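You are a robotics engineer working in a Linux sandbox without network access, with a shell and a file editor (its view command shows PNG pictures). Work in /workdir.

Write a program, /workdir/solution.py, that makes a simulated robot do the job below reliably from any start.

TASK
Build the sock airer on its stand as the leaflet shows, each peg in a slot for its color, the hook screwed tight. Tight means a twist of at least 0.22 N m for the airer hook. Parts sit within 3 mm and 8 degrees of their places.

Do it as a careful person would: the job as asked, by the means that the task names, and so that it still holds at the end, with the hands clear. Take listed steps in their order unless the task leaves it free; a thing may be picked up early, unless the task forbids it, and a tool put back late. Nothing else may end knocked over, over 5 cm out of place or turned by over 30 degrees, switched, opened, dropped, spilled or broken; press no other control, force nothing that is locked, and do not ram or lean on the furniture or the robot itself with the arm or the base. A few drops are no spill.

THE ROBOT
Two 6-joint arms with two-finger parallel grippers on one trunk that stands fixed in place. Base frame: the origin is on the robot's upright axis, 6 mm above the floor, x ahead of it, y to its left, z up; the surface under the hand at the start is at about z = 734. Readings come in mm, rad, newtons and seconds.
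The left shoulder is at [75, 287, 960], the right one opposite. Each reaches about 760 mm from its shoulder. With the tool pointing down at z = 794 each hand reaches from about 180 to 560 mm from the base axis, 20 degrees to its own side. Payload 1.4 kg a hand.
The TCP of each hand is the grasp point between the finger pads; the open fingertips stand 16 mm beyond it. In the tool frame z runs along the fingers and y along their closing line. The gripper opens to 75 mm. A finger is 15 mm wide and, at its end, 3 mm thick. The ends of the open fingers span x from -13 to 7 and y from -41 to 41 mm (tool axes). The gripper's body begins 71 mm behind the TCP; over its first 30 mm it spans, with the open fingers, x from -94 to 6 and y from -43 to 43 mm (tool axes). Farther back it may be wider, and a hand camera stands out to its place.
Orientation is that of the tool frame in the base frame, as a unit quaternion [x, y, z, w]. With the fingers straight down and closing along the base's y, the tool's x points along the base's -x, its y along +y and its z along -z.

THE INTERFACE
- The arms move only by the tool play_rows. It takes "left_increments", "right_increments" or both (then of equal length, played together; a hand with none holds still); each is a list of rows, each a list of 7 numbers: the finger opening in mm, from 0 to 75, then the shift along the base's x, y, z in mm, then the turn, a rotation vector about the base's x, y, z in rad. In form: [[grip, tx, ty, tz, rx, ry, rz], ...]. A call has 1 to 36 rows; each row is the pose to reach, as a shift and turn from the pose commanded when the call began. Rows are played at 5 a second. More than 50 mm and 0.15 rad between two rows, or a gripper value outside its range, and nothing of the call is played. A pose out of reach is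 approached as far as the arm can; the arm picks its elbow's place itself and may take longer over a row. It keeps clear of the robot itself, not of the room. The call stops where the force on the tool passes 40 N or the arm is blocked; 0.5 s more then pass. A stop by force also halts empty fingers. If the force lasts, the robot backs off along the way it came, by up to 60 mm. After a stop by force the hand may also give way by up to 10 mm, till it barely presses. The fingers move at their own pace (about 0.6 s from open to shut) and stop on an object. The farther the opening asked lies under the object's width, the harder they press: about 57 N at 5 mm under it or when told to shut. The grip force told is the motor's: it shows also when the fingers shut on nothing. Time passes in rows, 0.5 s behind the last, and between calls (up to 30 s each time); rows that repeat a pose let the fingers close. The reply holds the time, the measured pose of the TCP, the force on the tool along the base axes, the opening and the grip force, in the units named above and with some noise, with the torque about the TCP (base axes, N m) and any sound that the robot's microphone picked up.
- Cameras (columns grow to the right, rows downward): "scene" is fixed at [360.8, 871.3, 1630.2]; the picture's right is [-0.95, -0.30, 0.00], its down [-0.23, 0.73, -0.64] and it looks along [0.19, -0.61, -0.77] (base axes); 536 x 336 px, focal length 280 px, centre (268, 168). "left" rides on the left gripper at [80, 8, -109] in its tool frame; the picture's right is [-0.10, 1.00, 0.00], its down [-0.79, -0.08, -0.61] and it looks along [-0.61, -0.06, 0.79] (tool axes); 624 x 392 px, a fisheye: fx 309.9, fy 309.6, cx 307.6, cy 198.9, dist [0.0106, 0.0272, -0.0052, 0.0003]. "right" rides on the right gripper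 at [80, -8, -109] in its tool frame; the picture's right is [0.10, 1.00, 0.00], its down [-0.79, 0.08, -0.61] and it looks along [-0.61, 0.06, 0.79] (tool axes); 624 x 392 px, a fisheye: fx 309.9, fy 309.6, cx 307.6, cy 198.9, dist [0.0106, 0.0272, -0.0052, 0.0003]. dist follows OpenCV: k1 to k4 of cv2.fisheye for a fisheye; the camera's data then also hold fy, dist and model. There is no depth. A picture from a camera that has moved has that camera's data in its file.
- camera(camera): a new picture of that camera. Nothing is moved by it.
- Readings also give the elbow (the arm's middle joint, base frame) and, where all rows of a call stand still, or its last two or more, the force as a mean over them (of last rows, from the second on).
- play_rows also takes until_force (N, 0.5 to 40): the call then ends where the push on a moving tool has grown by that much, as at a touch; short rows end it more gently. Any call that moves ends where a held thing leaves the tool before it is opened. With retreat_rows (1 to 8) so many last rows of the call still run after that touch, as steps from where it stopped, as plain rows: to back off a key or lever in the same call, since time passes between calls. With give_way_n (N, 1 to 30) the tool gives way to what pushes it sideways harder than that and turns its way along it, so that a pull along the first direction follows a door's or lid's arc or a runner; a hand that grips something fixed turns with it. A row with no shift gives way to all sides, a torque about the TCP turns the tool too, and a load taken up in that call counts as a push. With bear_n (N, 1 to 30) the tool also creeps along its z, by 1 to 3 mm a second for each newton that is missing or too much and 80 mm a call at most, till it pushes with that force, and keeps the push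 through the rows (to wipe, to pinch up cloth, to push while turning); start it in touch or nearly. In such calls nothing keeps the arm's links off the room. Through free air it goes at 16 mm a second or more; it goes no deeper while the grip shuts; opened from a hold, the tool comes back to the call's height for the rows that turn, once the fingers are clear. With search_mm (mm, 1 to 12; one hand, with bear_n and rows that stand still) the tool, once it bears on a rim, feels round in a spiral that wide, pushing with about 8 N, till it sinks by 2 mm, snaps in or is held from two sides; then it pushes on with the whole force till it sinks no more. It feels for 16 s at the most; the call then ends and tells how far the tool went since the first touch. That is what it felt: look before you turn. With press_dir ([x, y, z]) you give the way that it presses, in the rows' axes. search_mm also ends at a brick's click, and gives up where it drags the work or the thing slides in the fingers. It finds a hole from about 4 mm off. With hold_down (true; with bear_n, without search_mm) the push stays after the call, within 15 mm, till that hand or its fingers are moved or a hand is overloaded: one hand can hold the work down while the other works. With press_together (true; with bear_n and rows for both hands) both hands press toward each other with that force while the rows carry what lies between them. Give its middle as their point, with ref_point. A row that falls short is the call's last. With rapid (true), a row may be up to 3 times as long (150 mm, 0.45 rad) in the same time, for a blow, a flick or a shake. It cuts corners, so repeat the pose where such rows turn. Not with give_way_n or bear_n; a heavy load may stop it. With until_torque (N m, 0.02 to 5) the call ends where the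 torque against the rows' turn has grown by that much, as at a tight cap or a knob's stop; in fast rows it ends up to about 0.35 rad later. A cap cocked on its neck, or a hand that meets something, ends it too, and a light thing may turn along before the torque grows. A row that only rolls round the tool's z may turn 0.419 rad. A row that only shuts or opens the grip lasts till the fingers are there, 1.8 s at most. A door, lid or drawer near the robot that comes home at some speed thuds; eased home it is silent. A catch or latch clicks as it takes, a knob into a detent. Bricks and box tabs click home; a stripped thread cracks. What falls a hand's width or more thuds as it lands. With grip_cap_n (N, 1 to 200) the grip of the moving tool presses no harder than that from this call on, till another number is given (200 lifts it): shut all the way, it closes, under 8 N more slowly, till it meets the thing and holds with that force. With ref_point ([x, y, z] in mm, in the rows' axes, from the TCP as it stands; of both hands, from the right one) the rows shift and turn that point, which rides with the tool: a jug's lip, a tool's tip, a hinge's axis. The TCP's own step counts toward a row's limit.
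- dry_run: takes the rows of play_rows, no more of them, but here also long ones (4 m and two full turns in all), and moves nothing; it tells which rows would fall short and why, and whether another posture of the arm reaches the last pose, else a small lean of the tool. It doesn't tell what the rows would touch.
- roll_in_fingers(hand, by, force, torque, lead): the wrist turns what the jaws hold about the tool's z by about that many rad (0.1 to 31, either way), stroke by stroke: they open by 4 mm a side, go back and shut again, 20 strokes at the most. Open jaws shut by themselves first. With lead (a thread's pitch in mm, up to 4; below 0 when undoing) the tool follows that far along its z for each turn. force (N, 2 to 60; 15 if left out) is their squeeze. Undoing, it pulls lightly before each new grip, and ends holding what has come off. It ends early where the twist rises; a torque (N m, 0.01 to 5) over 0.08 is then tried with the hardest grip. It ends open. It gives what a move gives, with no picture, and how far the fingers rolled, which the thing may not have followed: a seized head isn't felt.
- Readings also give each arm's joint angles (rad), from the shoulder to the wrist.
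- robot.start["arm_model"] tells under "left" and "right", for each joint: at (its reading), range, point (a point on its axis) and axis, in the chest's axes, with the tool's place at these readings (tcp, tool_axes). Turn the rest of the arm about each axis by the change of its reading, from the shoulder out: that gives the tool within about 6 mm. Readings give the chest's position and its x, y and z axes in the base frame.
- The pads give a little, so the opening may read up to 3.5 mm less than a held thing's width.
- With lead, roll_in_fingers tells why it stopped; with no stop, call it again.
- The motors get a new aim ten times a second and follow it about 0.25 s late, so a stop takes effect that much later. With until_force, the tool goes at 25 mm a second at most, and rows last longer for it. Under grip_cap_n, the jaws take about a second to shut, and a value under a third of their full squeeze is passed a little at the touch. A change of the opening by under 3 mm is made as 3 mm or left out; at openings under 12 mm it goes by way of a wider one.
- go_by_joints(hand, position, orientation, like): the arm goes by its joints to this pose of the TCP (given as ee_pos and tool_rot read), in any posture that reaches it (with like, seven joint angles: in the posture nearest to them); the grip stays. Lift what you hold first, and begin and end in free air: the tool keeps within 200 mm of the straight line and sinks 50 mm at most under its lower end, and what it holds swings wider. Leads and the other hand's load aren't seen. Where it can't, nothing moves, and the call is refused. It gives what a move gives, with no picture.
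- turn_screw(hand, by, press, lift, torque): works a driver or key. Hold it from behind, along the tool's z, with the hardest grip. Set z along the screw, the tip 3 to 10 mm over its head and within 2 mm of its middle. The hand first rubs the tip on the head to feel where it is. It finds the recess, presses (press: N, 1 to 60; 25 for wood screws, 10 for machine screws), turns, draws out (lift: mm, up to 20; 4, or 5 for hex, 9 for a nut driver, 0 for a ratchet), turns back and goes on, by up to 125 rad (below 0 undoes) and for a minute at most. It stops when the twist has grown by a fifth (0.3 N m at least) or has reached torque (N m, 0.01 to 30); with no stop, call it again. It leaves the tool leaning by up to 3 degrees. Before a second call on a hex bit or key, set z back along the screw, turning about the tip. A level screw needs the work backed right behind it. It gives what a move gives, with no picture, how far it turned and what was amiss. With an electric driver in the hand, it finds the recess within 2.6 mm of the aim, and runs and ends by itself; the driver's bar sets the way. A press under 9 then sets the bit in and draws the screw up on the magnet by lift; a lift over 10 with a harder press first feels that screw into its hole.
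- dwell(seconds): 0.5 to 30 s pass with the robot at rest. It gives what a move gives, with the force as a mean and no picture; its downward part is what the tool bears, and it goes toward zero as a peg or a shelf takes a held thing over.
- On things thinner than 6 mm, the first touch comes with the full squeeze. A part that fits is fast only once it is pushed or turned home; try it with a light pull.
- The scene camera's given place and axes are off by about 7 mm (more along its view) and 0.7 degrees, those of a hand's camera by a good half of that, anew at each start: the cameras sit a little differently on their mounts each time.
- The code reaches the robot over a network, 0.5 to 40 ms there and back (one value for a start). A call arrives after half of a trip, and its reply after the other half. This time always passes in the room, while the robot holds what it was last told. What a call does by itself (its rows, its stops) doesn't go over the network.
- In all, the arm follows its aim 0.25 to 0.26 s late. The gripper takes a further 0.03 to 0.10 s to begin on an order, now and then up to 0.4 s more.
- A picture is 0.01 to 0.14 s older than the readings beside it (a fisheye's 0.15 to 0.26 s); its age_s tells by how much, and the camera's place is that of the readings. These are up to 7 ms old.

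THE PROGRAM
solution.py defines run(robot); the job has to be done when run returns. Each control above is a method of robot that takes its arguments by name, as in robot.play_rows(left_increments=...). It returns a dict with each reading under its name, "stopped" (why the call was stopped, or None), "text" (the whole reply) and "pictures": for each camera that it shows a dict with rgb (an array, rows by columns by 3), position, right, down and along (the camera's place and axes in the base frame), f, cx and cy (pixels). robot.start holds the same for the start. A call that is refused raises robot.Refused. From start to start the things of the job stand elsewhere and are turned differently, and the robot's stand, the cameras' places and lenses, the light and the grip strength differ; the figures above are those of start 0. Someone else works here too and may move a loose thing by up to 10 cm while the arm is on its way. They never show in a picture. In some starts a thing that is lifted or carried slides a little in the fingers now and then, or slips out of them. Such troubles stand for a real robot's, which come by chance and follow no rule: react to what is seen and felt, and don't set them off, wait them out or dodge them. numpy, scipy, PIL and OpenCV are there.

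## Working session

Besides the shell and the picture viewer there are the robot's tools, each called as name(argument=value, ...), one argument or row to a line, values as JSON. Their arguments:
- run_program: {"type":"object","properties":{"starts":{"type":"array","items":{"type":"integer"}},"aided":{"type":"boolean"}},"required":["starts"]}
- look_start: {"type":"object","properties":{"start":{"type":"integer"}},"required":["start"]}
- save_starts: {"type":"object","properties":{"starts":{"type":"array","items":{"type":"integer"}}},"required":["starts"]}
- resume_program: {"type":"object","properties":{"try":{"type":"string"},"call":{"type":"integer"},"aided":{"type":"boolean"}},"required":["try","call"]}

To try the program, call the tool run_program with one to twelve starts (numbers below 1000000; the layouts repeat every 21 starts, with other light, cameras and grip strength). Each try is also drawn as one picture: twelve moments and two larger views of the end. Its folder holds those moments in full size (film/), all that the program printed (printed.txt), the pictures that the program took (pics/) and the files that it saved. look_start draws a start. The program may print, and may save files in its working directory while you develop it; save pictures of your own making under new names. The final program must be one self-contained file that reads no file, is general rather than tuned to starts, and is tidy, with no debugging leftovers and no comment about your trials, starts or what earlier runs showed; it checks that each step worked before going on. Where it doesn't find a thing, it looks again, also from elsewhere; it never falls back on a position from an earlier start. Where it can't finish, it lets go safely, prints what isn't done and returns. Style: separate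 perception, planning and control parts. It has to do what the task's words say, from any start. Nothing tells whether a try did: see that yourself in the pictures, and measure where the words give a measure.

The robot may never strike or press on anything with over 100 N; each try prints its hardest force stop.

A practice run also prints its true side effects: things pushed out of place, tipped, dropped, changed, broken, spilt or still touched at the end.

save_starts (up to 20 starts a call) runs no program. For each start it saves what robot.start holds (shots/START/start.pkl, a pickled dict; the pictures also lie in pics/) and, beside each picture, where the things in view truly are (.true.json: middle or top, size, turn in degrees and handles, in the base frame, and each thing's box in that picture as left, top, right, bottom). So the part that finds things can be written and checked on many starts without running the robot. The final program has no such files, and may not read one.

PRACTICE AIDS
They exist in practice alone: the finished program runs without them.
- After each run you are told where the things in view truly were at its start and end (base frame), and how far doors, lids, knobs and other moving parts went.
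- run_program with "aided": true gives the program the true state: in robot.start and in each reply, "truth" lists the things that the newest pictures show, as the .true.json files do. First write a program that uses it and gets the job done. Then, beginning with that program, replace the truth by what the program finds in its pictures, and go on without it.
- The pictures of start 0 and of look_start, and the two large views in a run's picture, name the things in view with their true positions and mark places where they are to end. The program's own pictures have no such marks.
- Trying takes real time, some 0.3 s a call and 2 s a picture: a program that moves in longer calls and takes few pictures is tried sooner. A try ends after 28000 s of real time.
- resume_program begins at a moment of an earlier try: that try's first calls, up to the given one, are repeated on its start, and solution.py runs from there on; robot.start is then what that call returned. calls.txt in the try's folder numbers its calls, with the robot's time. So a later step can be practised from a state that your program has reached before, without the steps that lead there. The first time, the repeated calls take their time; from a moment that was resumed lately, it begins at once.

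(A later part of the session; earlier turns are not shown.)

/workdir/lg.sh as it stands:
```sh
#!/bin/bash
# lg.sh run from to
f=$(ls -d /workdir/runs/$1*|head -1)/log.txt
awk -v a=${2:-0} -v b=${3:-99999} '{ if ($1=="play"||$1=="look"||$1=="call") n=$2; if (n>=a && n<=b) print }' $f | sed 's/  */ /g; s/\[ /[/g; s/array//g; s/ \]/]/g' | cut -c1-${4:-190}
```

run_program(
  starts=[0,2,25,27],
  aided=true,
)

```text
start 0: the program ran to its end; ended at 2577 s after 1479 calls; force stops 1, the hardest at 41 N; side effects: none; picture: runs/041_start0/film.png
truly, at the start (base frame, mm): airer spine middle [574.0, 265.0, 758.0], turned -25.0 degrees; cross bar middle [584.0, 619.0, 740.0], turned -18.0 degrees; cross bar middle [648.0, 400.0, 740.0], turned 9.0 degrees; cross bar middle [593.0, 510.0, 740.0], turned 5.0 degrees; cover strip middle [648.0, 19.0, 739.0], turned -120.0 degrees; red hanging peg middle [539.0, -239.0, 777.0], turned -96.0 degrees; red hanging peg middle [446.0, -176.0, 777.0], turned -96.0 degrees; yellow hanging peg middle [402.0, -117.0, 777.0], turned -96.0 degrees; yellow hanging peg middle [391.0, -224.0, 777.0], turned -96.0 degrees; yellow hanging peg middle [435.0, -282.0, 777.0], turned -96.0 degrees; yellow hanging peg middle [501.0, -127.0, 777.0], turned -96.0 degrees; yellow hanging peg middle [490.0, -234.0, 777.0], turned -96.0 degrees; yellow hanging peg middle [533.0, -293.0, 777.0], turned -96.0 degrees; blue hanging peg middle [396.0, -170.0, 777.0], turned -96.0 degrees; blue hanging peg middle [385.0, -277.0, 777.0], turned -96.0 degrees; blue hanging peg middle [451.0, -122.0, 777.0], turned -96.0 degrees
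truly, at the end (base frame, mm): airer spine middle [581.0, 111.0, 832.0], turned -96.0 degrees; cross bar middle [590.0, 210.0, 829.0], turned -7.0 degrees; cross bar middle [570.0, 12.0, 829.0], turned -9.0 degrees; cross bar middle [581.0, 111.0, 829.0], turned -7.0 degrees; cover strip middle [581.0, 111.0, 840.0], turned -96.0 degrees; red hanging peg middle [539.0, -239.0, 777.0], turned -96.0 degrees; red hanging peg middle [446.0, -176.0, 777.0], turned -96.0 degrees; yellow hanging peg middle [640.0, 102.0, 812.0], turned -7.0 degrees; yellow hanging peg middle [650.0, 202.0, 813.0], turned -8.0 degrees; yellow hanging peg middle [511.0, 20.0, 812.0], turned 171.0 degrees; yellow hanging peg middle [530.0, 217.0, 813.0], turned 172.0 degrees; yellow hanging peg middle [521.0, 118.0, 813.0], turned -8.0 degrees; yellow hanging peg middle [629.0, 2.0, 812.0], turned 170.0 degrees; blue hanging peg middle [694.0, 95.0, 812.0], turned -7.0 degrees; blue hanging peg middle [385.0, -277.0, 777.0], turned -96.0 degrees; blue hanging peg middle [451.0, -122.0, 777.0], turned -96.0 degrees
60 Done: looking round
109 Done: clearing the site
128 Trying again: the spine did not stay where it was put
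191 Trying again: the spine slipped out of the fingers
234 Done: the spine on the stand
324 Done: the cross bars
327 Trying again: the cover strip is not where it was
387 Done: the cover strip
648 Done: the hook screwed tight
789 Trying again: the peg slipped out of the fingers
880 Trying again: the peg is not where it was
1024 Done: the yellow pegs
1122 Trying again: the peg is not where it was
1135 Trying again: the peg is not where it was
1246 Trying again: out of reach
1249 Trying again: the peg is not where it was
1272 Trying again: the peg is not where it was
1415 Trying again: stopped in row 10 (left hand): the force on the tool passed its limit at 41 N (the readings are from after the stop); the commanded pose is now the measured one
1428 Trying again: stopped in row 6 (left hand): the arm was blocked (hand on something outside); the commanded pose is now the measured one
1445 Trying again: the peg did not stay where it was put
1478 Trying again: the peg did not stay where it was put
1478 Not done, as the peg did not stay where it was put: the blue pegs, the red pegs

start 2: the program ran to its end; ended at 1355 s after 742 calls; force stops 1, the hardest at 45 N; side effects: none; picture: runs/041_start2/film.png
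truly, at the start (base frame, mm): airer spine middle [392.0, 339.0, 757.0], turned -15.0 degrees; cross bar middle [425.0, 442.0, 741.0], turned 0.0 degrees; cross bar middle [531.0, 505.0, 741.0], turned -174.0 degrees; cross bar middle [502.0, 675.0, 741.0], turned 33.0 degrees; cover strip middle [736.0, -73.0, 740.0], turned 8.0 degrees; red hanging peg middle [444.0, -194.0, 776.0], turned -87.0 degrees; red hanging peg middle [346.0, -148.0, 776.0], turned -87.0 degrees; yellow hanging peg middle [295.0, -98.0, 776.0], turned -87.0 degrees; yellow hanging peg middle [301.0, -202.0, 776.0], turned -87.0 degrees; yellow hanging peg middle [351.0, -251.0, 776.0], turned -87.0 degrees; yellow hanging peg middle [391.0, -94.0, 776.0], turned -87.0 degrees; yellow hanging peg middle [396.0, -197.0, 776.0], turned -87.0 degrees; yellow hanging peg middle [447.0, -246.0, 776.0], turned -87.0 degrees; blue hanging peg middle [298.0, -150.0, 776.0], turned -87.0 degrees; blue hanging peg middle [303.0, -253.0, 776.0], turned -87.0 degrees; blue hanging peg middle [343.0, -96.0, 776.0], turned -87.0 degrees
truly, at the end (base frame, mm): airer spine middle [435.0, 156.0, 829.0], turned -87.0 degrees; cross bar middle [434.0, 156.0, 826.0], turned 2.0 degrees; cross bar middle [439.0, 61.0, 826.0], turned -179.0 degrees; cross bar middle [429.0, 252.0, 826.0], turned 6.0 degrees; cover strip middle [434.0, 157.0, 836.0], turned 93.0 degrees; red hanging peg middle [444.0, -194.0, 776.0], turned -87.0 degrees; red hanging peg middle [346.0, -148.0, 776.0], turned -87.0 degrees; yellow hanging peg middle [492.0, 158.0, 810.0], turned 1.0 degrees; yellow hanging peg middle [362.0, 246.0, 841.0], turned 3.0 degrees; yellow hanging peg middle [487.0, 257.0, 810.0], turned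 5.0 degrees; yellow hanging peg middle [376.0, 155.0, 810.0], turned 1.0 degrees; yellow hanging peg middle [447.0, -246.0, 776.0], turned -87.0 degrees; blue hanging peg middle [298.0, -150.0, 776.0], turned -87.0 degrees; blue hanging peg middle [303.0, -253.0, 776.0], turned -87.0 degrees; blue hanging peg middle [343.0, -96.0, 776.0], turned -87.0 degrees; blue hanging peg middle [348.0, -199.0, 776.0], turned -87.0 degrees
60 Done: looking round
87 Done: clearing the site
119 Done: the spine on the stand
211 Done: the cross bars
255 Done: the cover strip
424 Done: the hook screwed tight
588 Trying again: out of reach
627 Trying again: stopped in row 5 (left hand): the force on the tool passed its limit at 45 N (the readings are from after the stop); the commanded pose is now the measured one
630 Trying again: the peg is not where it was
740 Not done, as the peg is not to be found: the yellow pegs, the blue pegs, the red pegs

start 25: the program ran to its end; ended at 1875 s after 1049 calls; force stops 0; side effects: none; picture: runs/041_start25/film.png
truly, at the start (base frame, mm): airer spine middle [405.0, 313.0, 765.0], turned -150.0 degrees; cross bar middle [380.0, 506.0, 746.0], turned 176.0 degrees; cross bar middle [422.0, 670.0, 746.0], turned 180.0 degrees; cross bar middle [348.0, 576.0, 746.0], turned 6.0 degrees; cover strip middle [525.0, -213.0, 745.0], turned 100.0 degrees; red hanging peg middle [471.0, -183.0, 786.0], turned -84.0 degrees; red hanging peg middle [357.0, -137.0, 786.0], turned -84.0 degrees; yellow hanging peg middle [297.0, -84.0, 786.0], turned -84.0 degrees; yellow hanging peg middle [310.0, -201.0, 786.0], turned -84.0 degrees; yellow hanging peg middle [370.0, -253.0, 786.0], turned -84.0 degrees; yellow hanging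 peg middle [404.0, -73.0, 786.0], turned -84.0 degrees; yellow hanging peg middle [417.0, -189.0, 786.0], turned -84.0 degrees; yellow hanging peg middle [477.0, -241.0, 786.0], turned -84.0 degrees; blue hanging peg middle [303.0, -142.0, 786.0], turned -84.0 degrees; blue hanging peg middle [316.0, -259.0, 786.0], turned -84.0 degrees; blue hanging peg middle [351.0, -78.0, 786.0], turned -84.0 degrees
truly, at the end (base frame, mm): airer spine middle [405.0, 313.0, 765.0], turned -150.0 degrees; cross bar middle [380.0, 506.0, 746.0], turned 176.0 degrees; cross bar middle [422.0, 670.0, 746.0], turned 180.0 degrees; cross bar middle [348.0, 576.0, 746.0], turned 6.0 degrees; cover strip middle [525.0, -213.0, 745.0], turned 100.0 degrees; red hanging peg middle [471.0, -183.0, 786.0], turned -84.0 degrees; red hanging peg middle [356.0, -137.0, 786.0], turned -84.0 degrees; yellow hanging peg middle [410.0, -131.0, 786.0], turned -85.0 degrees; yellow hanging peg middle [310.0, -201.0, 786.0], turned -84.0 degrees; yellow hanging peg middle [296.0, -85.0, 786.0], turned -84.0 degrees; yellow hanging peg middle [405.0, -71.0, 786.0], turned -84.0 degrees; yellow hanging peg middle [417.0, -189.0, 786.0], turned -83.0 degrees; yellow hanging peg middle [477.0, -241.0, 786.0], turned -85.0 degrees; blue hanging peg middle [369.0, -253.0, 786.0], turned -85.0 degrees; blue hanging peg middle [316.0, -259.0, 786.0], turned -84.0 degrees; blue hanging peg middle [350.0, -78.0, 786.0], turned -84.0 degrees
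78 Trying again: out of reach
86 Trying again: out of reach
89 Trying again: out of reach
98 Trying again: out of reach
161 Trying again: the peg did not stay where it was put
224 Trying again: out of reach
225 Trying again: out of reach
225 STUCK out of reach
226 Trying again: out of reach
240 Trying again: dropped peg over rack [290.5 -95.4 925. ]
396 Trying again: the peg does not go into its place
476 Trying again: the peg does not go into its place
490 STUCK the peg does not go into its place
505 Trying again: dropped peg over stand [ 411.1 -129.9  899.9]
561 recovered
574 Trying again: dropped peg over rack [ 374.1 -215.2  926. ]
653 recovered
655 Trying again: the peg is not where it was
677 Trying again: dropped peg over table [ 476.4 -245.3  901.5]
712 Trying again: the peg did not stay where it was put
745 Trying again: the peg did not stay where it was put
822 recovered
835 Trying again: dropped peg over rack [ 351.2 -222.4  922.7]
890 recovered
902 Trying again: dropped peg over stand [ 302.7 -140.7  898.8]
945 recovered
958 Trying again: dropped peg over rack [433.5 -91.7 925.1]
1049 recovered

start 27: the program ran to its end; ended at 996 s after 500 calls; force stops 0; side effects: airer hook on the floor; picture: runs/041_start27/film.png
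truly, at the start (base frame, mm): airer spine middle [469.0, 379.0, 770.0], turned -173.0 degrees; cross bar middle [438.0, 463.0, 754.0], turned -8.0 degrees; cross bar middle [596.0, 526.0, 754.0], turned 168.0 degrees; cross bar middle [531.0, 619.0, 754.0], turned 169.0 degrees; cover strip middle [683.0, -192.0, 753.0], turned 17.0 degrees; red hanging peg middle [444.0, -174.0, 788.0], turned -95.0 degrees; red hanging peg middle [355.0, -115.0, 788.0], turned -95.0 degrees; yellow hanging peg middle [313.0, -61.0, 788.0], turned -95.0 degrees; yellow hanging peg middle [305.0, -162.0, 788.0], turned -95.0 degrees; yellow hanging peg middle [347.0, -216.0, 788.0], turned -95.0 degrees; yellow hanging peg middle [406.0, -69.0, 788.0], turned -95.0 degrees; yellow hanging peg middle [398.0, -170.0, 788.0], turned -95.0 degrees; yellow hanging peg middle [440.0, -224.0, 788.0], turned -95.0 degrees; blue hanging peg middle [309.0, -111.0, 788.0], turned -95.0 degrees; blue hanging peg middle [300.0, -212.0, 788.0], turned -95.0 degrees; blue hanging peg middle [360.0, -65.0, 788.0], turned -95.0 degrees
truly, at the end (base frame, mm): airer spine middle [507.0, 510.0, 770.0], turned -9.0 degrees; cross bar middle [526.0, 412.0, 754.0], turned -19.0 degrees; cross bar middle [562.0, -384.0, 754.0], turned 170.0 degrees; cross bar middle [531.0, 619.0, 754.0], turned 169.0 degrees; cover strip middle [537.0, -197.0, 753.0], turned 75.0 degrees; red hanging peg middle [444.0, -174.0, 788.0], turned -95.0 degrees; red hanging peg middle [355.0, -115.0, 788.0], turned -95.0 degrees; yellow hanging peg middle [314.0, -61.0, 788.0], turned -99.0 degrees; yellow hanging peg middle [305.0, -162.0, 788.0], turned -95.0 degrees; yellow hanging peg middle [347.0, -216.0,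 788.0], turned -95.0 degrees; yellow hanging peg middle [406.0, -69.0, 788.0], turned -98.0 degrees; yellow hanging peg middle [398.0, -170.0, 788.0], turned -95.0 degrees; yellow hanging peg middle [440.0, -224.0, 788.0], turned -95.0 degrees; blue hanging peg middle [309.0, -111.0, 788.0], turned -95.0 degrees; blue hanging peg middle [300.0, -212.0, 788.0], turned -95.0 degrees; blue hanging peg middle [360.0, -65.0, 788.0], turned -95.0 degrees
73 Trying again: dropped bar over stand [437.2 110.1 885.8]
111 recovered
124 Trying again: dropped cover over rack [450.5 -60.9 886.3]
161 recovered
163 Trying again: the hook is not where it was
190 Trying again: the hook did not stay where it was put
214 Trying again: dropped hook over stand [340.8  89.8 792.7]
223 STUCK no hand gets at the hook
236 Trying again: dropped spine over stand [435.  194.7 883.7]
274 Trying again: the spine did not stay where it was put
296 Trying again: the spine slipped out of the fingers
332 recovered
334 Trying again: the cross bar is not where it was
354 Trying again: dropped bar over rack [381.4 -54.1 882.1]
389 recovered
389 STUCK no hand gets at the hook
401 Trying again: dropped spine over table [445.9 449.  877.8]
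447 recovered
463 Trying again: dropped cover over stand [ 557.1 -209.9  771.6]
500 recovered
```

```bash
cd /workdir; ./lg.sh 041_start0 109 235 230 | grep -v "^ play" | head -120
```

```text
 look 109 r 0.87 
 truth cover[-9.3 -3.2 1.6] spine[-5.2 -2.4 1.] cross[-5.2 -2.6 1.7] cross[-5.1 -3.3 1.6] cross[-4.3 -2.9 1.6] rackpegs[-5.8 -1.9 0.9]
seat [1.1 0.8 0. -0. 0. -0.5]
route cover strip 3.0 [('right', '48', 'w28', ([-104.1, 0. , 16.8]), ([575.7, 107.8, 835.6]), 0.0)]
route hook 6.2 [('left', '54', 'w29', ([-5.3, 11.4, 16.9]), ([575.8, 107.7, 853.4]), 0.8)]
route cross bar 1.4 [('left', '16', 'w28', ([-45.2, 0. , 18.6]), ([586. , 206.2, 823.7]), 0.0)]
route cross bar 1.4 [('left', '32', 'w28', ([-35.4, 0. , 18.3]), ([586. , 206.2, 823.7]), 0.0)]
route cross bar 1.7 [('left', '40', 'w28', ([51.5, 0. , 17.7]), ([586. , 206.2, 823.7]), 0.0)]
route cover strip 3.0 [('right', '48', 'w28', ([-104.1, 0. , 16.8]), ([575.7, 107.8, 835.6]), 0.0)]
PRINT 109 Done: clearing the site
route spine inf []
route spine inf []
 look 112 l 0.87 spine:103/0.64/35/0.91 d0.5
 truth spine[-4.9 -2. 1.] cross[-5.4 -2.5 1.7] cross[-5.2 -3.2 1.6] cross[-4.4 -2.9 1.6] cover[-8. -2.2 1.6] rackpegs[-5.7 -1.9 0.8]
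 look 124 l 0.98 
 truth spine[-1.9 8. 1.] cross[-5.4 -2.4 1.7] cross[-5.2 -3. 1.5] cross[-4.5 -2.7 1.6] cover[-7.9 -2.2 1.6] rackpegs[-5.6 -1.9 0.8]
 look 126 l 0.91 
 truth cross[-5.4 -2.4 1.7] cross[-5.2 -3. 1.5] cross[-4.5 -2.7 1.6] cover[-7.9 -2.3 1.6] rackpegs[-5.6 -1.9 0.9]
 look 128 l 0.95 
 truth cross[-5.4 -2.2 1.7] cross[-5.2 -2.9 1.5] cross[-4.5 -2.5 1.6] cover[-8. -2.4 1.6] rackpegs[-5.7 -2. 0.9]
PRINT 128 Trying again: the spine did not stay where it was put
 look 130 l 0.97 
 truth cross[-5.4 -2.2 1.7] cross[-5.1 -2.9 1.5] cross[-4.5 -2.5 1.6] cover[-7.9 -2.4 1.6] rackpegs[-5.7 -2. 0.9]
 look 132 l 0.95 
 truth cross[-5.4 -2. 1.7] cross[-5.1 -2.8 1.5] cross[-4.5 -2.3 1.6] cover[-7.9 -2.4 1.6] rackpegs[-5.6 -2. 0.9]
 look 136 r 0.95 
 truth cross[-5.4 -2. 1.7] cross[-5.1 -2.8 1.5] cross[-4.5 -2.3 1.6] cover[-7.9 -2.4 1.6] rackpegs[-5.6 -2. 0.9]
 look 138 r 0.92 stand:77/0.73/36/0.42 d0.7
 truth cross[-5.4 -2. 1.7] cross[-5.2 -2.8 1.5] cross[-4.4 -2.3 1.6] cover[-7.9 -2.4 1.6] rackpegs[-5.7 -2. 0.9]
route spine inf []
route spine inf []
 look 142 l 0.98 spine:76/1.00/23/1.00 d2.0
 truth cross[-5.4 -2. 1.7] cross[-5.2 -2.8 1.5] cross[-4.4 -2.3 1.6] hook[-5.7 -3.5 1.3] cover[-7.9 -2.3 1.6] spine[-5. -2.1 0.9]
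 look 155 l 0.97 
 truth cross[-5.4 -1.9 1.7] cross[-5.2 -2.7 1.5] cross[-4.4 -2.2 1.6] hook[-5.7 -3.5 1.3] cover[-7.9 -2.4 1.6] spine[-4.7 7.8 0.9]
seat [-0.6 -10.1 -0. -0. 0. 11.]
route spine 9.3 [('left', '16', 'w28', ([3.3, 0. , 18.6]), ([408.8, 373. , 735.7]), np.float32(0.7506975)), ('right', '40', 'w28', ([-152.1, 0. , 17.7]), ([575.5, 107.8, 809.8]), 0.0)]
 look 157 l 0.96 spine:124/1.00/41/1.00 d0.9
 truth cross[-5.4 -1.8 1.7] cross[-5.2 -2.6 1.5] cross[-4.4 -2.2 1.6] hook[-5.7 -3.5 1.3] cover[-7.9 -2.4 1.6] spine[-5.3 -2.2 0.9]
 look 161 l 0.97 spine:90/1.00/26/1.00 d0.7
 truth cross[-5.4 -1.8 1.7] cross[-5.2 -2.6 1.5] cross[-4.4 -2.1 1.6] hook[-5.7 -3.5 1.3] cover[-7.8 -2.3 1.6] spine[-5.2 -2.2 0.9]
 look 166 l 0.94 
 truth cross[-5.4 -1.8 1.7] cross[-5.2 -2.6 1.5] cross[-4.4 -2.1 1.6] hook[-5.7 -3.5 1.3] cover[-7.8 -2.3 1.6] spine*[-6.1 -2.1 -0.5]
 grip True 0.6 px [-0.1 0.1 -0.2 0.1 -0.1 -0.1]
 look 168 l 1.00 
 truth cross[-5.4 -1.8 1.7] cross[-5.2 -2.6 1.5] cross[-4.4 -2.1 1.6] hook[-5.7 -3.5 1.3] cover[-7.8 -2.3 1.6] spine*[-4.4 -1.5 2.3]
 grip True 0.7 px [-0.1 0.1 -0.2 0. -0.1 -0.1]
 look 176 l 1.00 
 truth cross[-5.4 -1.8 1.7] cross[-5.2 -2.6 1.5] cross[-4.4 -2. 1.6] hook[-5.7 -3.5 1.3] cover[-7.8 -2.3 1.6] spine*[-5.2 -1.5 1.3]
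 grip True 0.7 px [0. 0.1 -0.4 0.1 0. -0.1]
left 0.2 off [1. 0.5 0.4 -0.2 0.1 -0.1]
 look 179 l 0.99 
 truth cross[-5.4 -1.7 1.6] cross[-5.2 -2.5 1.5] cross[-4.4 -2. 1.6] hook[-5.7 -3.5 1.3] cover[-7.8 -2.4 1.6] spine[-5.2 -1.5 0.9]
seat [0.2 -0.6 0.1 -0. -0. -0.]
route spine 2.9 [('right', '40', 'w28', ([-152.1, 0. , 17.7]), ([575.4, 107.8, 809.8]), 0.0)]
 look 183 r 0.92 spine:124/0.98/70/1.00 d1.1
 truth cross[-5.4 -1.7 1.6] cross[-5.2 -2.5 1.5] cross[-4.4 -1.9 1.6] hook[-5.8 -3.5 1.3] cover[-7.9 -2.4 1.6] spine[-5.1 -3. 1.]
 look 187 r 0.96 spine:83/0.96/61/1.00 d1.7
 truth cross[-5.4 -1.6 1.6] cross[-5.2 -2.5 1.5] cross[-4.4 -1.9 1.6] hook[-5.8 -3.5 1.3] cover[-7.9 -2.5 1.6] spine[-5.4 -3. 1.1]
 look 190 r 0.88 
 truth cross[-5.4 -1.6 1.6] cross[-5.2 -2.5 1.5] cross[-4.4 -1.9 1.6] hook[-5.8 -3.5 1.3] cover[-7.9 -2.5 1.6] spine*[-7.9 -2.5 -1.4]
 grip True 0.3 px [-0.1 -0.1 -0.1 -0. -0. -0.]
 call 191 play_rows stopped in row 4 (right hand): the held thing left the tool; the commanded pose is now the measured one stopped in row 4 (right hand): the held thing left the tool; the commanded pose is now the measured one
PRINT 191 Trying again: the spine slipped out of the fingers
 look 193 r 0.96 
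 truth cross[-5.4 -1.7 1.6] cross[-5.2 -2.5 1.5] cross[-4.4 -1.9 1.6] hook[-5.8 -3.5 1.3] cover[-7.9 -2.4 1.6]
 look 197 l 0.95 
 truth cross[-5.4 -1.7 1.6] cross[-5.2 -2.5 1.5] cross[-4.5 -2.1 1.6] hook[-5.7 -3.5 1.2] cover[-7.9 -2.3 1.6] rackpegs[-5. -2.2 0.8]
 look 199 l 0.94 
 truth cross[-5.4 -1.8 1.6] cross[-5.2 -2.5 1.5] cross[-4.5 -2.1 1.6] hook[-5.7 -3.5 1.2] cover[-7.9 -2.3 1.6] rackpegs[-5.4 -2.1 0.9]
 look 202 l 0.95 
 truth cross[-5.4 -1.7 1.6] cross[-5.2 -2.5 1.5] cross[-4.4 -2. 1.6] hook[-5.7 -3.5 1.2] cover[-7.9 -2.3 1.6]
route spine 3.6 [('right', '40', 'w28', ([-152.1, 0. , 17.7]), ([575.4, 107.8, 809.8]), 0.0)]
 look 206 r 0.91 spine:125/0.96/70/0.99 d0.8
 truth cross[-5.4 -1.7 1.6] cross[-5.2 -2.5 1.5] cross[-4.5 -2. 1.5] hook[-5.7 -3.5 1.2] cover[-7.9 -2.4 1.6] spine[-5.3 -3.3 1.1]
 look 211 r 0.95 spine:83/0.96/61/0.98 d1.1
 truth cross[-5.4 -1.7 1.6] cross[-5.2 -2.5 1.5] cross[-4.5 -2. 1.5] hook[-5.8 -3.4 1.3] cover[-7.9 -2.4 1.6] spine[-5.6 -3.5 1.]
 look 216 r 0.91 
 truth cross[-5.4 -1.7 1.6] cross[-5.2 -2.5 1.5] cross[-4.5 -2. 1.5] hook[-5.8 -3.4 1.4] cover[-7.9 -2.4 1.6] spine*[-5.9 -2.9 0.7]
 grip True 2.6 px [0.4 -0.1 1.2 -0.1 -0. 0.1]
 look 218 r 0.81 stand:65/0.91/43/0.88 d3.2
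 truth cross[-5.4 -1.8 1.6] cross[-5.2 -2.5 1.5] cross[-4.5 -2.1 1.5] hook[-5.8 -3.4 1.4] cover[-7.9 -2.3 1.6] spine*[-5.7 -4.2 11.7] rackpegs[-5.3 -2.2 0.9]
 grip True 12.3 px [6. -0.1 6.7 0.2 3.4 -0.1]
 look 220 r 0.80 stand:86/0.85/40/0.68 d1.5 cross:78/0.74/18/0.44 d2.5
 truth cross[-5.4 -1.8 1.6] cross[-5.2 -2.6 1.5] cross[-4.5 -2.2 1.5] hook[-5.6 -3.3 1.5] cover[-7.9 -2.3 1.6] spine*[-5.1 -1.8 3.4] rackpegs[-5.3 -2.2 0.9]
 grip True 0.9 px [1. -0.1 -0.3 -0. 0.3 0.]
 look 222 r 0.76 stand:82/0.84/38/0.66 d1.1 cross:61/0.69/17/0.41 d1.7
 truth cross[-5.4 -1.8 1.6] cross[-5.2 -2.6 1.5] cross[-4.5 -2.2 1.6] hook[-5.6 -3.3 1.5] cover[-7.9 -2.3 1.6] spine*[-5.6 -2. 2.] rackpegs[-5.3 -2.3 0.9]
 grip True 0.9 px [1.2 0. -0.5 0. 0.3 -0.1]
 look 231 r 0.85 
 truth cross[-5.4 -1.9 1.6] cross[-5.2 -2.6 1.5] cross[-4.5 -2.2 1.6] hook[-5.5 -3.2 1.6] cover[-8. -2.2 1.6] spine*[-5.1 -2.5 1.5] rackpegs[-5.2 -2.4 0.9]
 grip True 0.3 px [0.6 0. -1. 0.1 -0. -0.1]
left -0.3 off [0.4 0.8 0.4 0.1 0.1 0.]
 look 234 r 0.82 stand:73/0.93/36/0.86 d2.1
 truth cross[-5.4 -1.9 1.6] cross[-5.2 -2.6 1.4] cross[-4.4 -2.3 1.6] hook[-5.5 -3.2 1.6] cover[-8.1 -2.2 1.6] spine[-5.5 -3.2 1.] rackpegs[-5.4 -2.3 0.9]
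seat [-0.2 0.1 0.3 -0. 0.1 0.1]
PRINT 234 Done: the spine on the stand
route cross bar 1.0 [('left', '32', 'w28', ([-35.4, 0. , 18.3]), ([575.3, 107.6, 823.9]), 0.0)]
```

View /workdir/runs/041_start0/film.png

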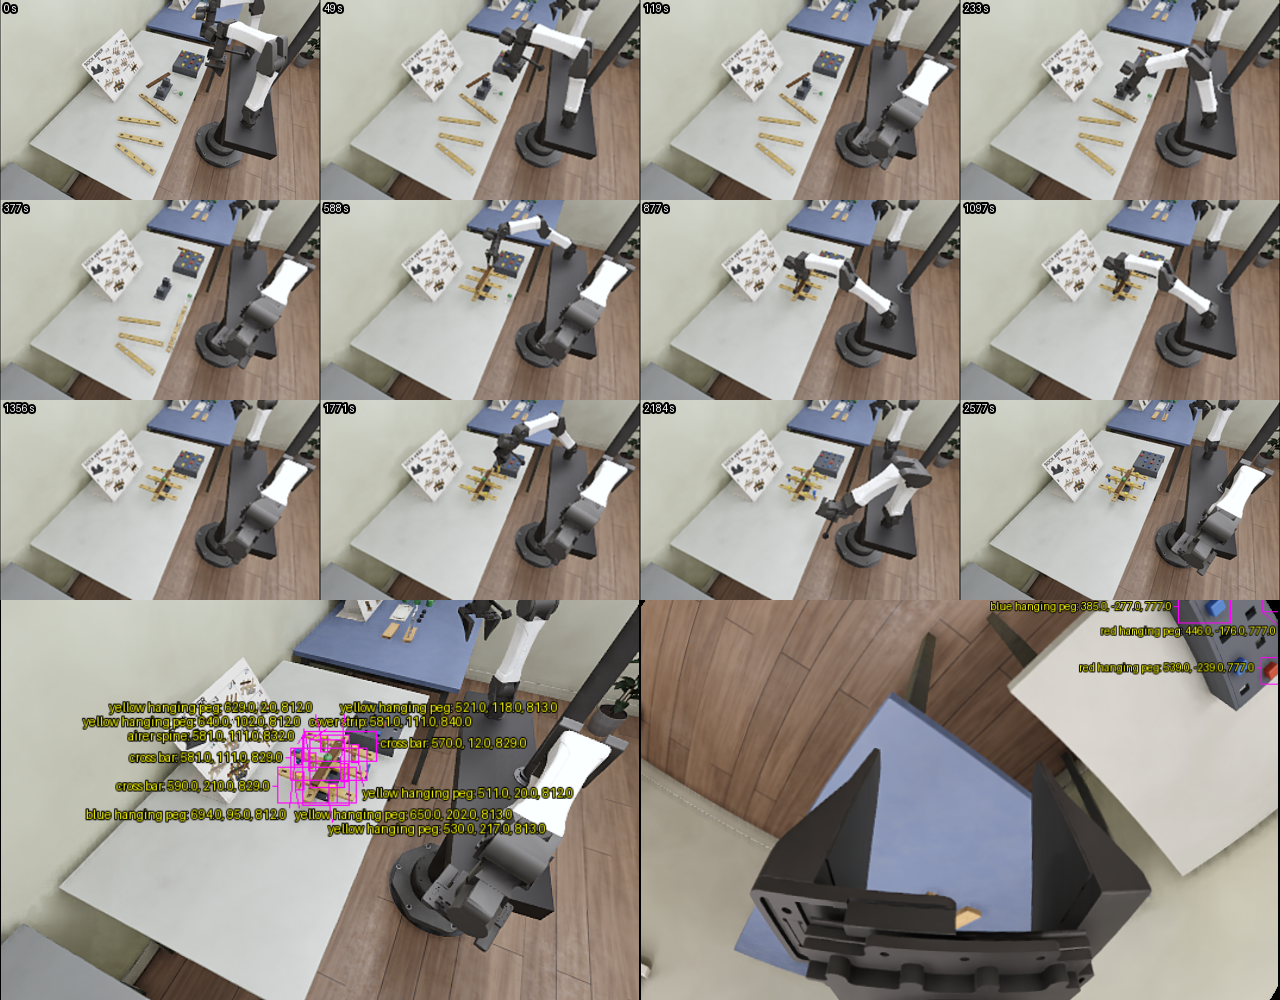

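```bash
cd /workdir && cat > l2.sh <<'EOF'
#!/bin/bash
# notes only, plus BAD looks
/workdir/lg.sh $1 ${2:-0} ${3:-99999} ${4:-150} | grep -v "^ play\|^ truth\|^ grip True [0-3]\.\|^ gave\|^ loop" | awk '$1!="look" || $4=="BAD"'
EOF
chmod +x l2.sh; ./l2.sh 041_start0 648 1480
```

```text
seat [0.1 -0. 0.2 0.2 0. -0.1]
PRINT 648 Done: the hook screwed tight
route peg 9.1 [('left', '32', 'w16', ([-8.1, 0. , 19.8]), ([526.9, 214.9, 836.6]), 0.0), ('left', '40', 'w16', ([-10.3, 0. , 19.2]), ([633.8, 99.6, 86
 look 654 l BAD 0.82 peg:18/0.44/10/0.60 d0.6
 grip True 5.6 px [0.9 0.1 1.3 0.2 3. 0.2]
entry -15.5 [-3.4 1.2]
left -5.5 at 16.5 N
seat [0. 0.4 0.3 -0.6 -0.2 0.5]
route peg 4.9 [('left', '40', 'w16', ([10.3, 0. , 19.2]), ([633.7, 100. , 869.8]), 3.1333333333333333)]
entry -16.0 [0. -1.2]
left 0.5 at 4.2 N
 look 699 l BAD 0.91 cross:53/0.60/17/0.29 d2.2
seat [1.6 -0.9 36.6 0.3 2.2 -1.7]
seat [-0.2 1.7 0.7 -1.3 -0.1 0.2]
route peg 1.6 [('left', '48', 'w16', ([-12.7, 0. , 18.3]), ([643.9, 199. , 837.3]), 0.0)]
 grip True 4.0 px [-1.5 0.1 -3. -0.2 -0.3 0.2]
route peg 2.4 [('left', '47', 'w15', ([-12., -0., 14.]), ([644. , 199. , 845.2]), 2.2666666666666666)]
entry -15.5 [0.1 0.8]
left -0.3 at 5.8 N
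 look 758 l BAD 0.69 cross:50/0.46/12/0.00 d3.0
seat [0.1 -0.2 8.8 2.4 1.9 0.7]
seat [-0.1 0.6 0.3 0.2 -0.3 -0.2]
route peg 4.1 [('right', '52', 'w16', ([13.9, 0. , 17.8]), ([621.8, 2. , 844.1]), 2.2666666666666666)]
 call 789 play_rows stopped in row 5 (right hand): the held thing left the tool; the commanded pose is now the measured one stopped in row 5 (right ha
PRINT 789 Trying again: the peg slipped out of the fingers
route peg 4.7 [('right', '52', 'w16', ([13.9, 0. , 17.8]), ([622.6, 2. , 843.7]), 2.2666666666666666)]
entry -15.3 [-0.7 -1.2]
left -1.1 at 6.0 N
seat [-0.7 0.3 9.9 1.6 -0.4 2.7]
seat [0.1 0.1 0.1 -0. -0.2 -1.5]
route peg 2.5 [('right', '60', 'w16', ([16.5, 0. , 16.4]), ([516.4, 117.2, 836.3]), 0.0)]
 look 880 r BAD 0.78 
PRINT 880 Trying again: the peg is not where it was
route peg 2.7 [('right', '52', 'w22', ([0. , -13.9, 17.8]), ([516.3, 116.9, 835.8]), 0.0)]
 grip True 5.0 px [-0. 0.2 1.2 -1.2 -5.8 -0.2]
entry -15.3 [-0.5 0.3]
left -7.6 at 9.6 N
seat [0. 0.1 0.2 0.5 2.4 0.1]
route peg 5.4 [('right', '28', 'w16', ([7., 0., 20.]), ([450.9, 24.1, 836.8]), 0.0), ('left', '20', 'w16', ([4.8, 0. , 20.1]), ([527.5, 214.9, 836.5])
route peg inf []
 grip True 4.8 px [0.6 0.2 3.3 -0. -1.1 -0.2]
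 grip True 5.4 px [0.7 -0.1 -0.6 -0.1 3.8 -0.1]
entry -16.6 [-1.5 -1.4]
left -7.9 at 10.6 N
seat [0.1 -0.3 -0. -0.5 -1. 0.3]
route peg 1.2 [('left', '20', 'w16', ([-4.8, 0. , 20.1]), ([527.5, 216.1, 835.8]), 0.0)]
 grip True 5.1 px [-1.4 0.1 -2.2 -0.5 -0.8 0.4]
entry -15.6 [0. 0.4]
left -0.9 at 11.4 N
seat [-0.1 0. 0.8 -0.2 0.3 0.2]
route peg 1.4 [('right', '36', 'w16', ([9.2, 0. , 19.6]), ([504.7, 18.4, 836.7]), 0.0)]
entry -15.0 [-0.3 0.2]
left -9.0 at 13.3 N
seat [0.1 -0.7 0.4 0.1 -0.3 -1.3]
PRINT 1024 Done: the yellow pegs
route peg 4.3 [('left', '52', 'w16', ([-13.9, 0. , 17.8]), ([688.2, 92.3, 860.7]), 2.8333333333333335)]
entry -5.2 [5. -1.]
entry -6.5 [5.1 0.6]
entry -17.5 [1.1 0.]
left -1.8 at 2.2 N
seat [0.7 0.3 26.4 0.4 2.3 -0.9]
seat [0.5 0.1 0.4 -2.4 0.1 0.1]
route peg 4.7 [('left', '56', 'w16', ([-15.1, 0. , 17.1]), ([699.2, 191.2, 869.2]), 3.1333333333333333)]
 look 1122 l BAD 0.58 rack:41/0.22/13/0.00 d0.5 peg:12/0.42/6/0.50 d0.4
PRINT 1122 Trying again: the peg is not where it was
route peg 5.6 [('left', '56', 'w16', ([-15.1, 0. , 17.1]), ([699.4, 191.4, 869.2]), 3.1333333333333333)]
 look 1135 l BAD 0.58 rack:43/0.21/15/0.00 d1.3 peg:12/0.50/5/0.40 d1.6
PRINT 1135 Trying again: the peg is not where it was
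route peg 7.2 [('right', '28', 'w16', ([7., 0., 20.]), ([450.8, 25.1, 835.9]), 0.0), ('left', '44', 'w16', ([11.5, 0. , 18.8]), ([699. , 191.3, 836.])
 grip True 5.0 px [-0.4 0. 0.7 -0.2 -3.7 -0.3]
entry -16.3 [0.1 -0.2]
left -9.0 at 11.9 N
seat [-0.2 -0.5 0.9 0.2 1. 0.4]
route peg 2.9 [('left', '44', 'w16', ([-11.5, 0. , 18.8]), ([699.1, 191.6, 836.2]), 0.0)]
 grip True 4.5 px [1.9 0.1 1.5 0.1 -1.6 -0.]
route peg 6.2 [('left', '42', 'w15', ([-11.2, -0.1, 19.9]), ([473.9, 223.8, 835.7]), 0.0), ('left', '44', 'w16', ([-11.5, 0. , 18.8]), ([699.1, 191.6,
entry -17.1 [2.8 1.3]
left 6.7 at 30.7 N
seat [-0.1 -0.2 0.8 0.1 1.9 -0.7]
route peg 2.5 [('left', '44', 'w16', ([11.5, 0. , 18.8]), ([697.2, 192.4, 836.7]), 0.0)]
 grip True 4.0 px [1.4 0.1 1.9 -0.3 -2.2 0.6]
route peg 7.3 [('left', '42', 'w15', ([10.9, -0.1, 22.6]), ([471.5, 222.9, 836.1]), 0.0), ('left', '52', 'w16', ([13.9, 0. , 17.8]), ([697.2, 192.5, 8
entry -21.7 [0.1 0.9]
left 7.4 at 26.1 N
 call 1246 play_rows None left hand out of reach, approached as far as the arm can: row 1 (row 1: the arm can't take that pose from this posture; shor
PRINT 1246 Trying again: out of reach
route peg 4.8 [('left', '52', 'w16', ([13.9, 0. , 17.8]), ([697. , 192.4, 861.5]), 2.8333333333333335)]
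 look 1249 l BAD 0.75 peg:48/0.10/36/0.14 d2.4
PRINT 1249 Trying again: the peg is not where it was
trace 70 [478.2 224.6 863.4] 60 [('0.47', ([479.3, 218.6, 872.]), ([-0.1, 0. , 1.])), ('0.47', ([479.1, 218.7, 871.9]), ([-0.1, 0. , 1.])), ('0.46', (
route peg 5.0 [('left', '44', 'w16', ([11.5, 0. , 18.8]), ([698.1, 191.2, 836.1]), 0.0)]
 look 1272 l BAD 0.78 peg:45/0.29/28/0.25 d1.2
PRINT 1272 Trying again: the peg is not where it was
route peg 6.3 [('left', '16', 'w16', ([3.8, 0. , 20.1]), ([462.1, 123.6, 835.7]), 0.0), ('left', '44', 'w16', ([11.5, 0. , 18.8]), ([698.2, 191. , 836
entry -4.9 [-10.3 5.2]
entry -6.0 [-10.2 6.4]
entry -6.0 [-10.9 5.3]
entry -6.5 [-10.1 5.3]
entry -4.7 [-11.1 5.1]
entry -5.5 [-10.5 5.7]
entry -29.3 [-1.2 0.2]
left -2.4 at 0.9 N
seat [0.1 -0.2 0.2 -0.6 -2. -0.3]
route peg 3.0 [('left', '44', 'w16', ([-11.5, 0. , 18.8]), ([700.4, 189.6, 835.1]), 0.0)]
 grip True 4.5 px [2.5 -0.1 0.8 -0.1 -2.3 -0.4]
route peg 7.3 [('left', '42', 'w15', ([-10.9, 0.1, 19.7]), ([463.9, 123.7, 835.7]), 0.0), ('left', '48', 'w16', ([-12.7, 0. , 18.3]), ([700.4, 189.8, 
entry -7.7 [4.9 0.5]
entry -8.8 [11.1 -2.3]
 call 1415 play_rows stopped in row 10 (left hand): the force on the tool passed its limit at 41 N (the readings are from after the stop); the command
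PRINT 1415 Trying again: stopped in row 10 (left hand): the force on the tool passed its limit at 41 N (the readings are from after the stop); the com
route peg 1.3 [('left', '41', 'w15', ([-8.6, -0.1, 19.3]), ([699.8, 190.3, 835.3]), 0.0)]
 grip True 9.8 px [0.4 -0.3 -8.7 0.5 0.1 -0.1]
 look 1420 l BAD 0.85 cross:37/0.68/5/0.00 d2.8
 grip True 31.5 px [6.5 0.2 -9.4 0.2 20.4 -0.]
entry -25.3 [-1.9 2.8]
 call 1428 play_rows stopped in row 6 (left hand): the arm was blocked (hand on something outside); the commanded pose is now the measured one stopped
PRINT 1428 Trying again: stopped in row 6 (left hand): the arm was blocked (hand on something outside); the commanded pose is now the measured one
route peg 8.9 [('left', '62', 'w15', ([4.4, -0.3, 12.5]), ([452.2, 24.2, 835.7]), 0.0), ('left', '52', 'w16', ([-13.9, 0. , 17.8]), ([699.9, 190.8, 85
 grip False 0.0 px [0. 0. 0. 0. 0. 0.]
 grip True 25.0 px [-4.4 -0.5 9.8 1.2 -18.1 -1.4]
entry -48.9 [-12.7 4.1]
left -10.1 at 13.1 N
 call 1438 play_rows None heard: thud
 look 1440 l BAD 0.83 cross:37/0.59/26/0.42 d3.2
PRINT 1445 Trying again: the peg did not stay where it was put
trace 99 [448.7 24.5 747.] 108 [('0.68', ([449. , 38.4, 747.7]), ([1. , -0.2, 0.1])), ('0.68', ([449.1, 38.4, 747.6]), ([1. , -0.1, 0.1])), ('0.68', (
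route peg inf []
route peg 4.1 [('left', '46', 'w16', ([12.1, 0. , 18.6]), ([698.7, 191.4, 835.9]), 0.0)]
slide [-77.9 45. 0.]
PRINT 1478 Trying again: the peg did not stay where it was put
PRINT 1478 Not done, as the peg did not stay where it was put: the blue pegs, the red pegs
checkpoint end call 1479 cpu 263
```

```bash
cd /workdir && ./lg.sh 041_start0 1195 1250 130 | grep -v "^ truth" | sed 's/ tw [^ ]*//; s/ tool / /' | cut -c1-120
```

```text
 play 1195 1 0.7s [438. 28.3 852.5] f [-1.2 -0. 1.1] F [0.3 -1.2 -0.5] gap 27.6 
 play 1196 1 0.7s [438. 27.7 852.6] f [-1.5 0.2 1.5] F [-0.1 0.2 0.3] gap 28.0 
 play 1197 1 0.7s [438.6 26.9 853.3] f [-1.7 0.2 1.8] F [-1.2 0.2 0.3] gap 28.0 
 play 1198 3 1.3s [438.6 27.1 853.3] f [-1.4 0.1 1.5] F [-1.2 1. 0.3] gap 15.2 
 play 1199 10 2.6s [442.2 24.3 941.4] f [-1.5 0.6 2.2] F [0.9 -1.7 -0.2] gap 15.2 
 look 1200 l 0.83 
 grip True 4.5 px [1.9 0.1 1.5 0.1 -1.6 -0.]
route peg 6.2 [('left', '42', 'w15', ([-11.2, -0.1, 19.9]), ([473.9, 223.8, 835.7]), 0.0), ('left', '44', 'w16', ([-11.5
 play 1201 11 3.4s [463.8 226.3 937.1] f [-1.4 -0. 1.4] F [0.4 0.1 1.1] gap 14.8 
 look 1202 l 0.83 cross:74/0.88/14/0.79 d1.9
 grip True 1.8 px [0.7 0.1 -0.5 0.1 -2.7 -0.5]
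 play 1203 2 1.4s [466. 225.8 921.9] f [-1.3 0. 1.5] F [-1. -0.3 -0.1] gap 14.8 
 look 1204 l 0.83 cross:72/0.94/25/0.96 d1.3
 grip True 0.3 px [0.5 0. -0.5 -0.1 -0.9 -0.1]
 play 1205 1 1.5s [464.7 225.3 918.8] f [-1.4 -0.1 1.7] F [0.9 0.1 0.2] gap 14.8 
 play 1206 1 0.7s [464.4 225. 918.4] f [-0.9 -0.3 1.3] F [2.9 0.1 -0.2] gap 14.8 
 play 1207 1 0.7s [463.4 225.1 916.2] f [-1.2 -0.3 1.9] F [0.3 0.2 -0.3] gap 14.8 
 play 1208 1 0.7s [463.7 224.6 914.5] f [-1. -0.3 1.5] F [0.9 0.6 -0.7] gap 14.8 
 play 1209 5 1.5s [466.5 225.4 899.7] f [-0. -0.3 -1.] F [-1.7 -0.1 0.6] gap 14.8 
entry -17.1 [2.8 1.3]
 play 1210 3 1.1s [466.5 224.6 892.6] f [1.2 -0.3 -3.3] F [-2.6 0. 2.8] gap 14.8 
 play 1211 4 1.4s [465.1 224.8 881.] f [-0.3 -0.1 -3.5] F [-1.4 0.6 5.5] gap 14.8 
 play 1212 3 1.1s [465. 224.4 878.6] f [4.8 -0.8 -10.] F [-7.1 -0.1 13.7] gap 14.8 
 play 1213 5 1.5s [463.5 225. 876.] f [4.7 -0.9 -16.5] F [-8.7 1.3 17.9] gap 14.8 
 play 1214 5 1.5s [460.4 225.4 868.6] f [4.2 -0.8 -21.9] F [-5. 0. 22.1] gap 14.8 
 play 1215 5 1.5s [456.8 226.1 863.1] f [6.6 -1.2 -30.7] F [-9.8 1.3 31.2] gap 14.8 
left 6.7 at 30.7 N
 play 1216 10 2.6s [459.2 225.5 856.4] f [-4.4 0.6 4.7] F [1.9 -1.3 -0.7] gap 15.2 
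 play 1217 3 1.3s [458.5 225.6 855.9] f [-4. 0.5 4.6] F [0. 0.3 -0.3] gap 27.2 
 play 1218 4 1.3s [459.1 226.1 884.2] f [-1.7 0. 2.6] F [0. 0. -0.8] gap 27.2 
 look 1219 l 0.82 cross:72/0.76/26/0.69 d1.9
seat [-0.1 -0.2 0.8 0.1 1.9 -0.7]
route peg 2.5 [('left', '44', 'w16', ([11.5, 0. , 18.8]), ([697.2, 192.4, 836.7]), 0.0)]
 play 1220 3 1.9s [461.5 224.9 880.5] f [-2.5 0.2 3.3] F [1.6 -0.5 0.4] gap 27.2 
 look 1221 l 0.83 peg:41/1.00/33/1.00 d1.0
 play 1222 3 1.5s [458.8 226.8 865.1] f [0.4 -0.5 -0.1] F [0.9 -0.9 1.1] gap 27.2 
 play 1223 1 0.7s [459.2 227. 865.1] f [-0.9 -0.3 1.5] F [-0.1 -0.1 -0.8] gap 27.2 
 play 1224 1 0.7s [459.5 226.7 865.1] f [-3.2 -0. 3.5] F [1.6 -1. -0.2] gap 27.2 
 play 1225 2 1.0s [459.3 225.9 860.3] f [-1.1 -0.5 1.1] F [0.7 -0.2 0.3] gap 27.2 
 look 1226 l 0.83 peg:51/0.94/35/0.97 d0.7
 play 1227 1 1.3s [458.4 224.7 855.8] f [-2. -0.2 2.] F [0. 0.7 0.2] gap 27.2 
 play 1228 3 1.3s [458.3 223.9 855.8] f [-1.7 -0.2 1.8] F [0.8 -0.3 0.6] gap 15.2 
 play 1229 10 2.5s [463.7 223.7 943.4] f [-2.7 0.2 2.6] F [-0.4 -0.2 -0.9] gap 15.2 
 look 1230 l 0.78 rack:35/0.66/19/0.37 d9.1 stand:39/0.38/29/0.48 d6.1 cross:64/0.70/13/0.23 d1.5
 grip True 4.0 px [1.4 0.1 1.9 -0.3 -2.2 0.6]
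route peg 7.3 [('left', '42', 'w15', ([10.9, -0.1, 22.6]), ([471.5, 222.9, 836.1]), 0.0), ('left', '52', 'w16', ([13.9, 
 play 1231 3 3.9s [460.7 224.3 939.6] f [-0.7 -0.1 0.8] F [-1.3 0.3 -0.3] gap 15.2 
 look 1232 l 0.79 rack:35/0.60/19/0.26 d3.7 stand:50/0.54/23/0.43 d1.2 cross:74/0.85/17/0.82 d1.8
 grip True 2.2 px [0.6 0.1 -0.3 0.2 -2.8 -0.5]
 play 1233 1 2.1s [463.9 225. 926.4] f [-1.1 0. 1.2] F [-0.3 -0.7 0.6] gap 15.2 
 look 1234 l 0.79 rack:33/0.61/17/0.24 d0.9 cross:73/0.86/24/0.71 d0.9
 grip True 0.5 px [0.5 0.1 -0.5 0.2 -0.9 -0.4]
 play 1235 1 1.1s [464.9 224.3 926.3] f [-0.1 -0.1 -0.] F [0.4 0. 0.5] gap 15.2 
 play 1236 1 0.7s [462.8 224.6 922.5] f [0.5 -0.3 -0.4] F [1.2 -0.7 0.5] gap 15.2 
 play 1237 1 0.7s [462.7 225.6 919.9] f [-0.2 -0.3 0.6] F [0.7 0.2 -0.5] gap 15.2 
 play 1238 1 0.8s [462.6 224.8 915.7] f [-1.3 -0.1 1.8] F [1.9 -0.5 -0.4] gap 15.2 
 play 1239 4 1.3s [462.4 225. 898.3] f [-0.9 -0.1 0.4] F [-1.3 0.7 0.7] gap 15.2 
entry -21.7 [0.1 0.9]
 play 1240 3 1.1s [463.6 224.3 889.2] f [1.3 -0.5 -3.2] F [-0.5 -0.7 4.] gap 14.8 
 play 1241 4 1.3s [462.1 224.6 881.3] f [2. -0.5 -6.3] F [-4.4 1.3 7.5] gap 14.8 
 play 1242 4 1.3s [461.4 224.4 879.1] f [5. -0.9 -13.4] F [-6.2 0.4 14.1] gap 14.8 
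 play 1243 5 1.6s [460. 225. 876.1] f [4.9 -0.9 -20.4] F [-6.9 1.4 21.6] gap 14.8 
 play 1244 5 1.5s [454.5 226. 867.] f [4. -0.8 -26.1] F [-7.5 1.7 28.5] gap 14.8 
left 7.4 at 26.1 N
 play 1245 9 2.3s [460.1 225.4 876.8] f [2.5 -0.4 -5.8] F [-4.1 -0.5 7.4] gap 14.8 
 call 1246 play_rows None left hand out of reach, approached as far as the arm can: row 1 (row 1: the arm can't take tha
PRINT 1246 Trying again: out of reach
 play 1247 4 1.3s [451.2 226.8 890.5] f [-11.4 1.9 15.2] F [-1.2 0.9 -2.4] gap 26.8 
route peg 4.8 [('left', '52', 'w16', ([13.9, 0. , 17.8]), ([697. , 192.4, 861.5]), 2.8333333333333335)]
 play 1248 3 1.4s [448.7 229.9 861.1] f [-16.3 2.4 15.1] F [2.2 -1.7 -1.] gap 26.8 
 look 1249 l BAD 0.75 peg:48/0.10/36/0.14 d2.4
PRINT 1249 Trying again: the peg is not where it was
 play 1250 3 3.4s [445. 231.7 877.5] f [-17.5 2.6 16.1] F [0. -0.7 -1.6] gap 26.8 
```

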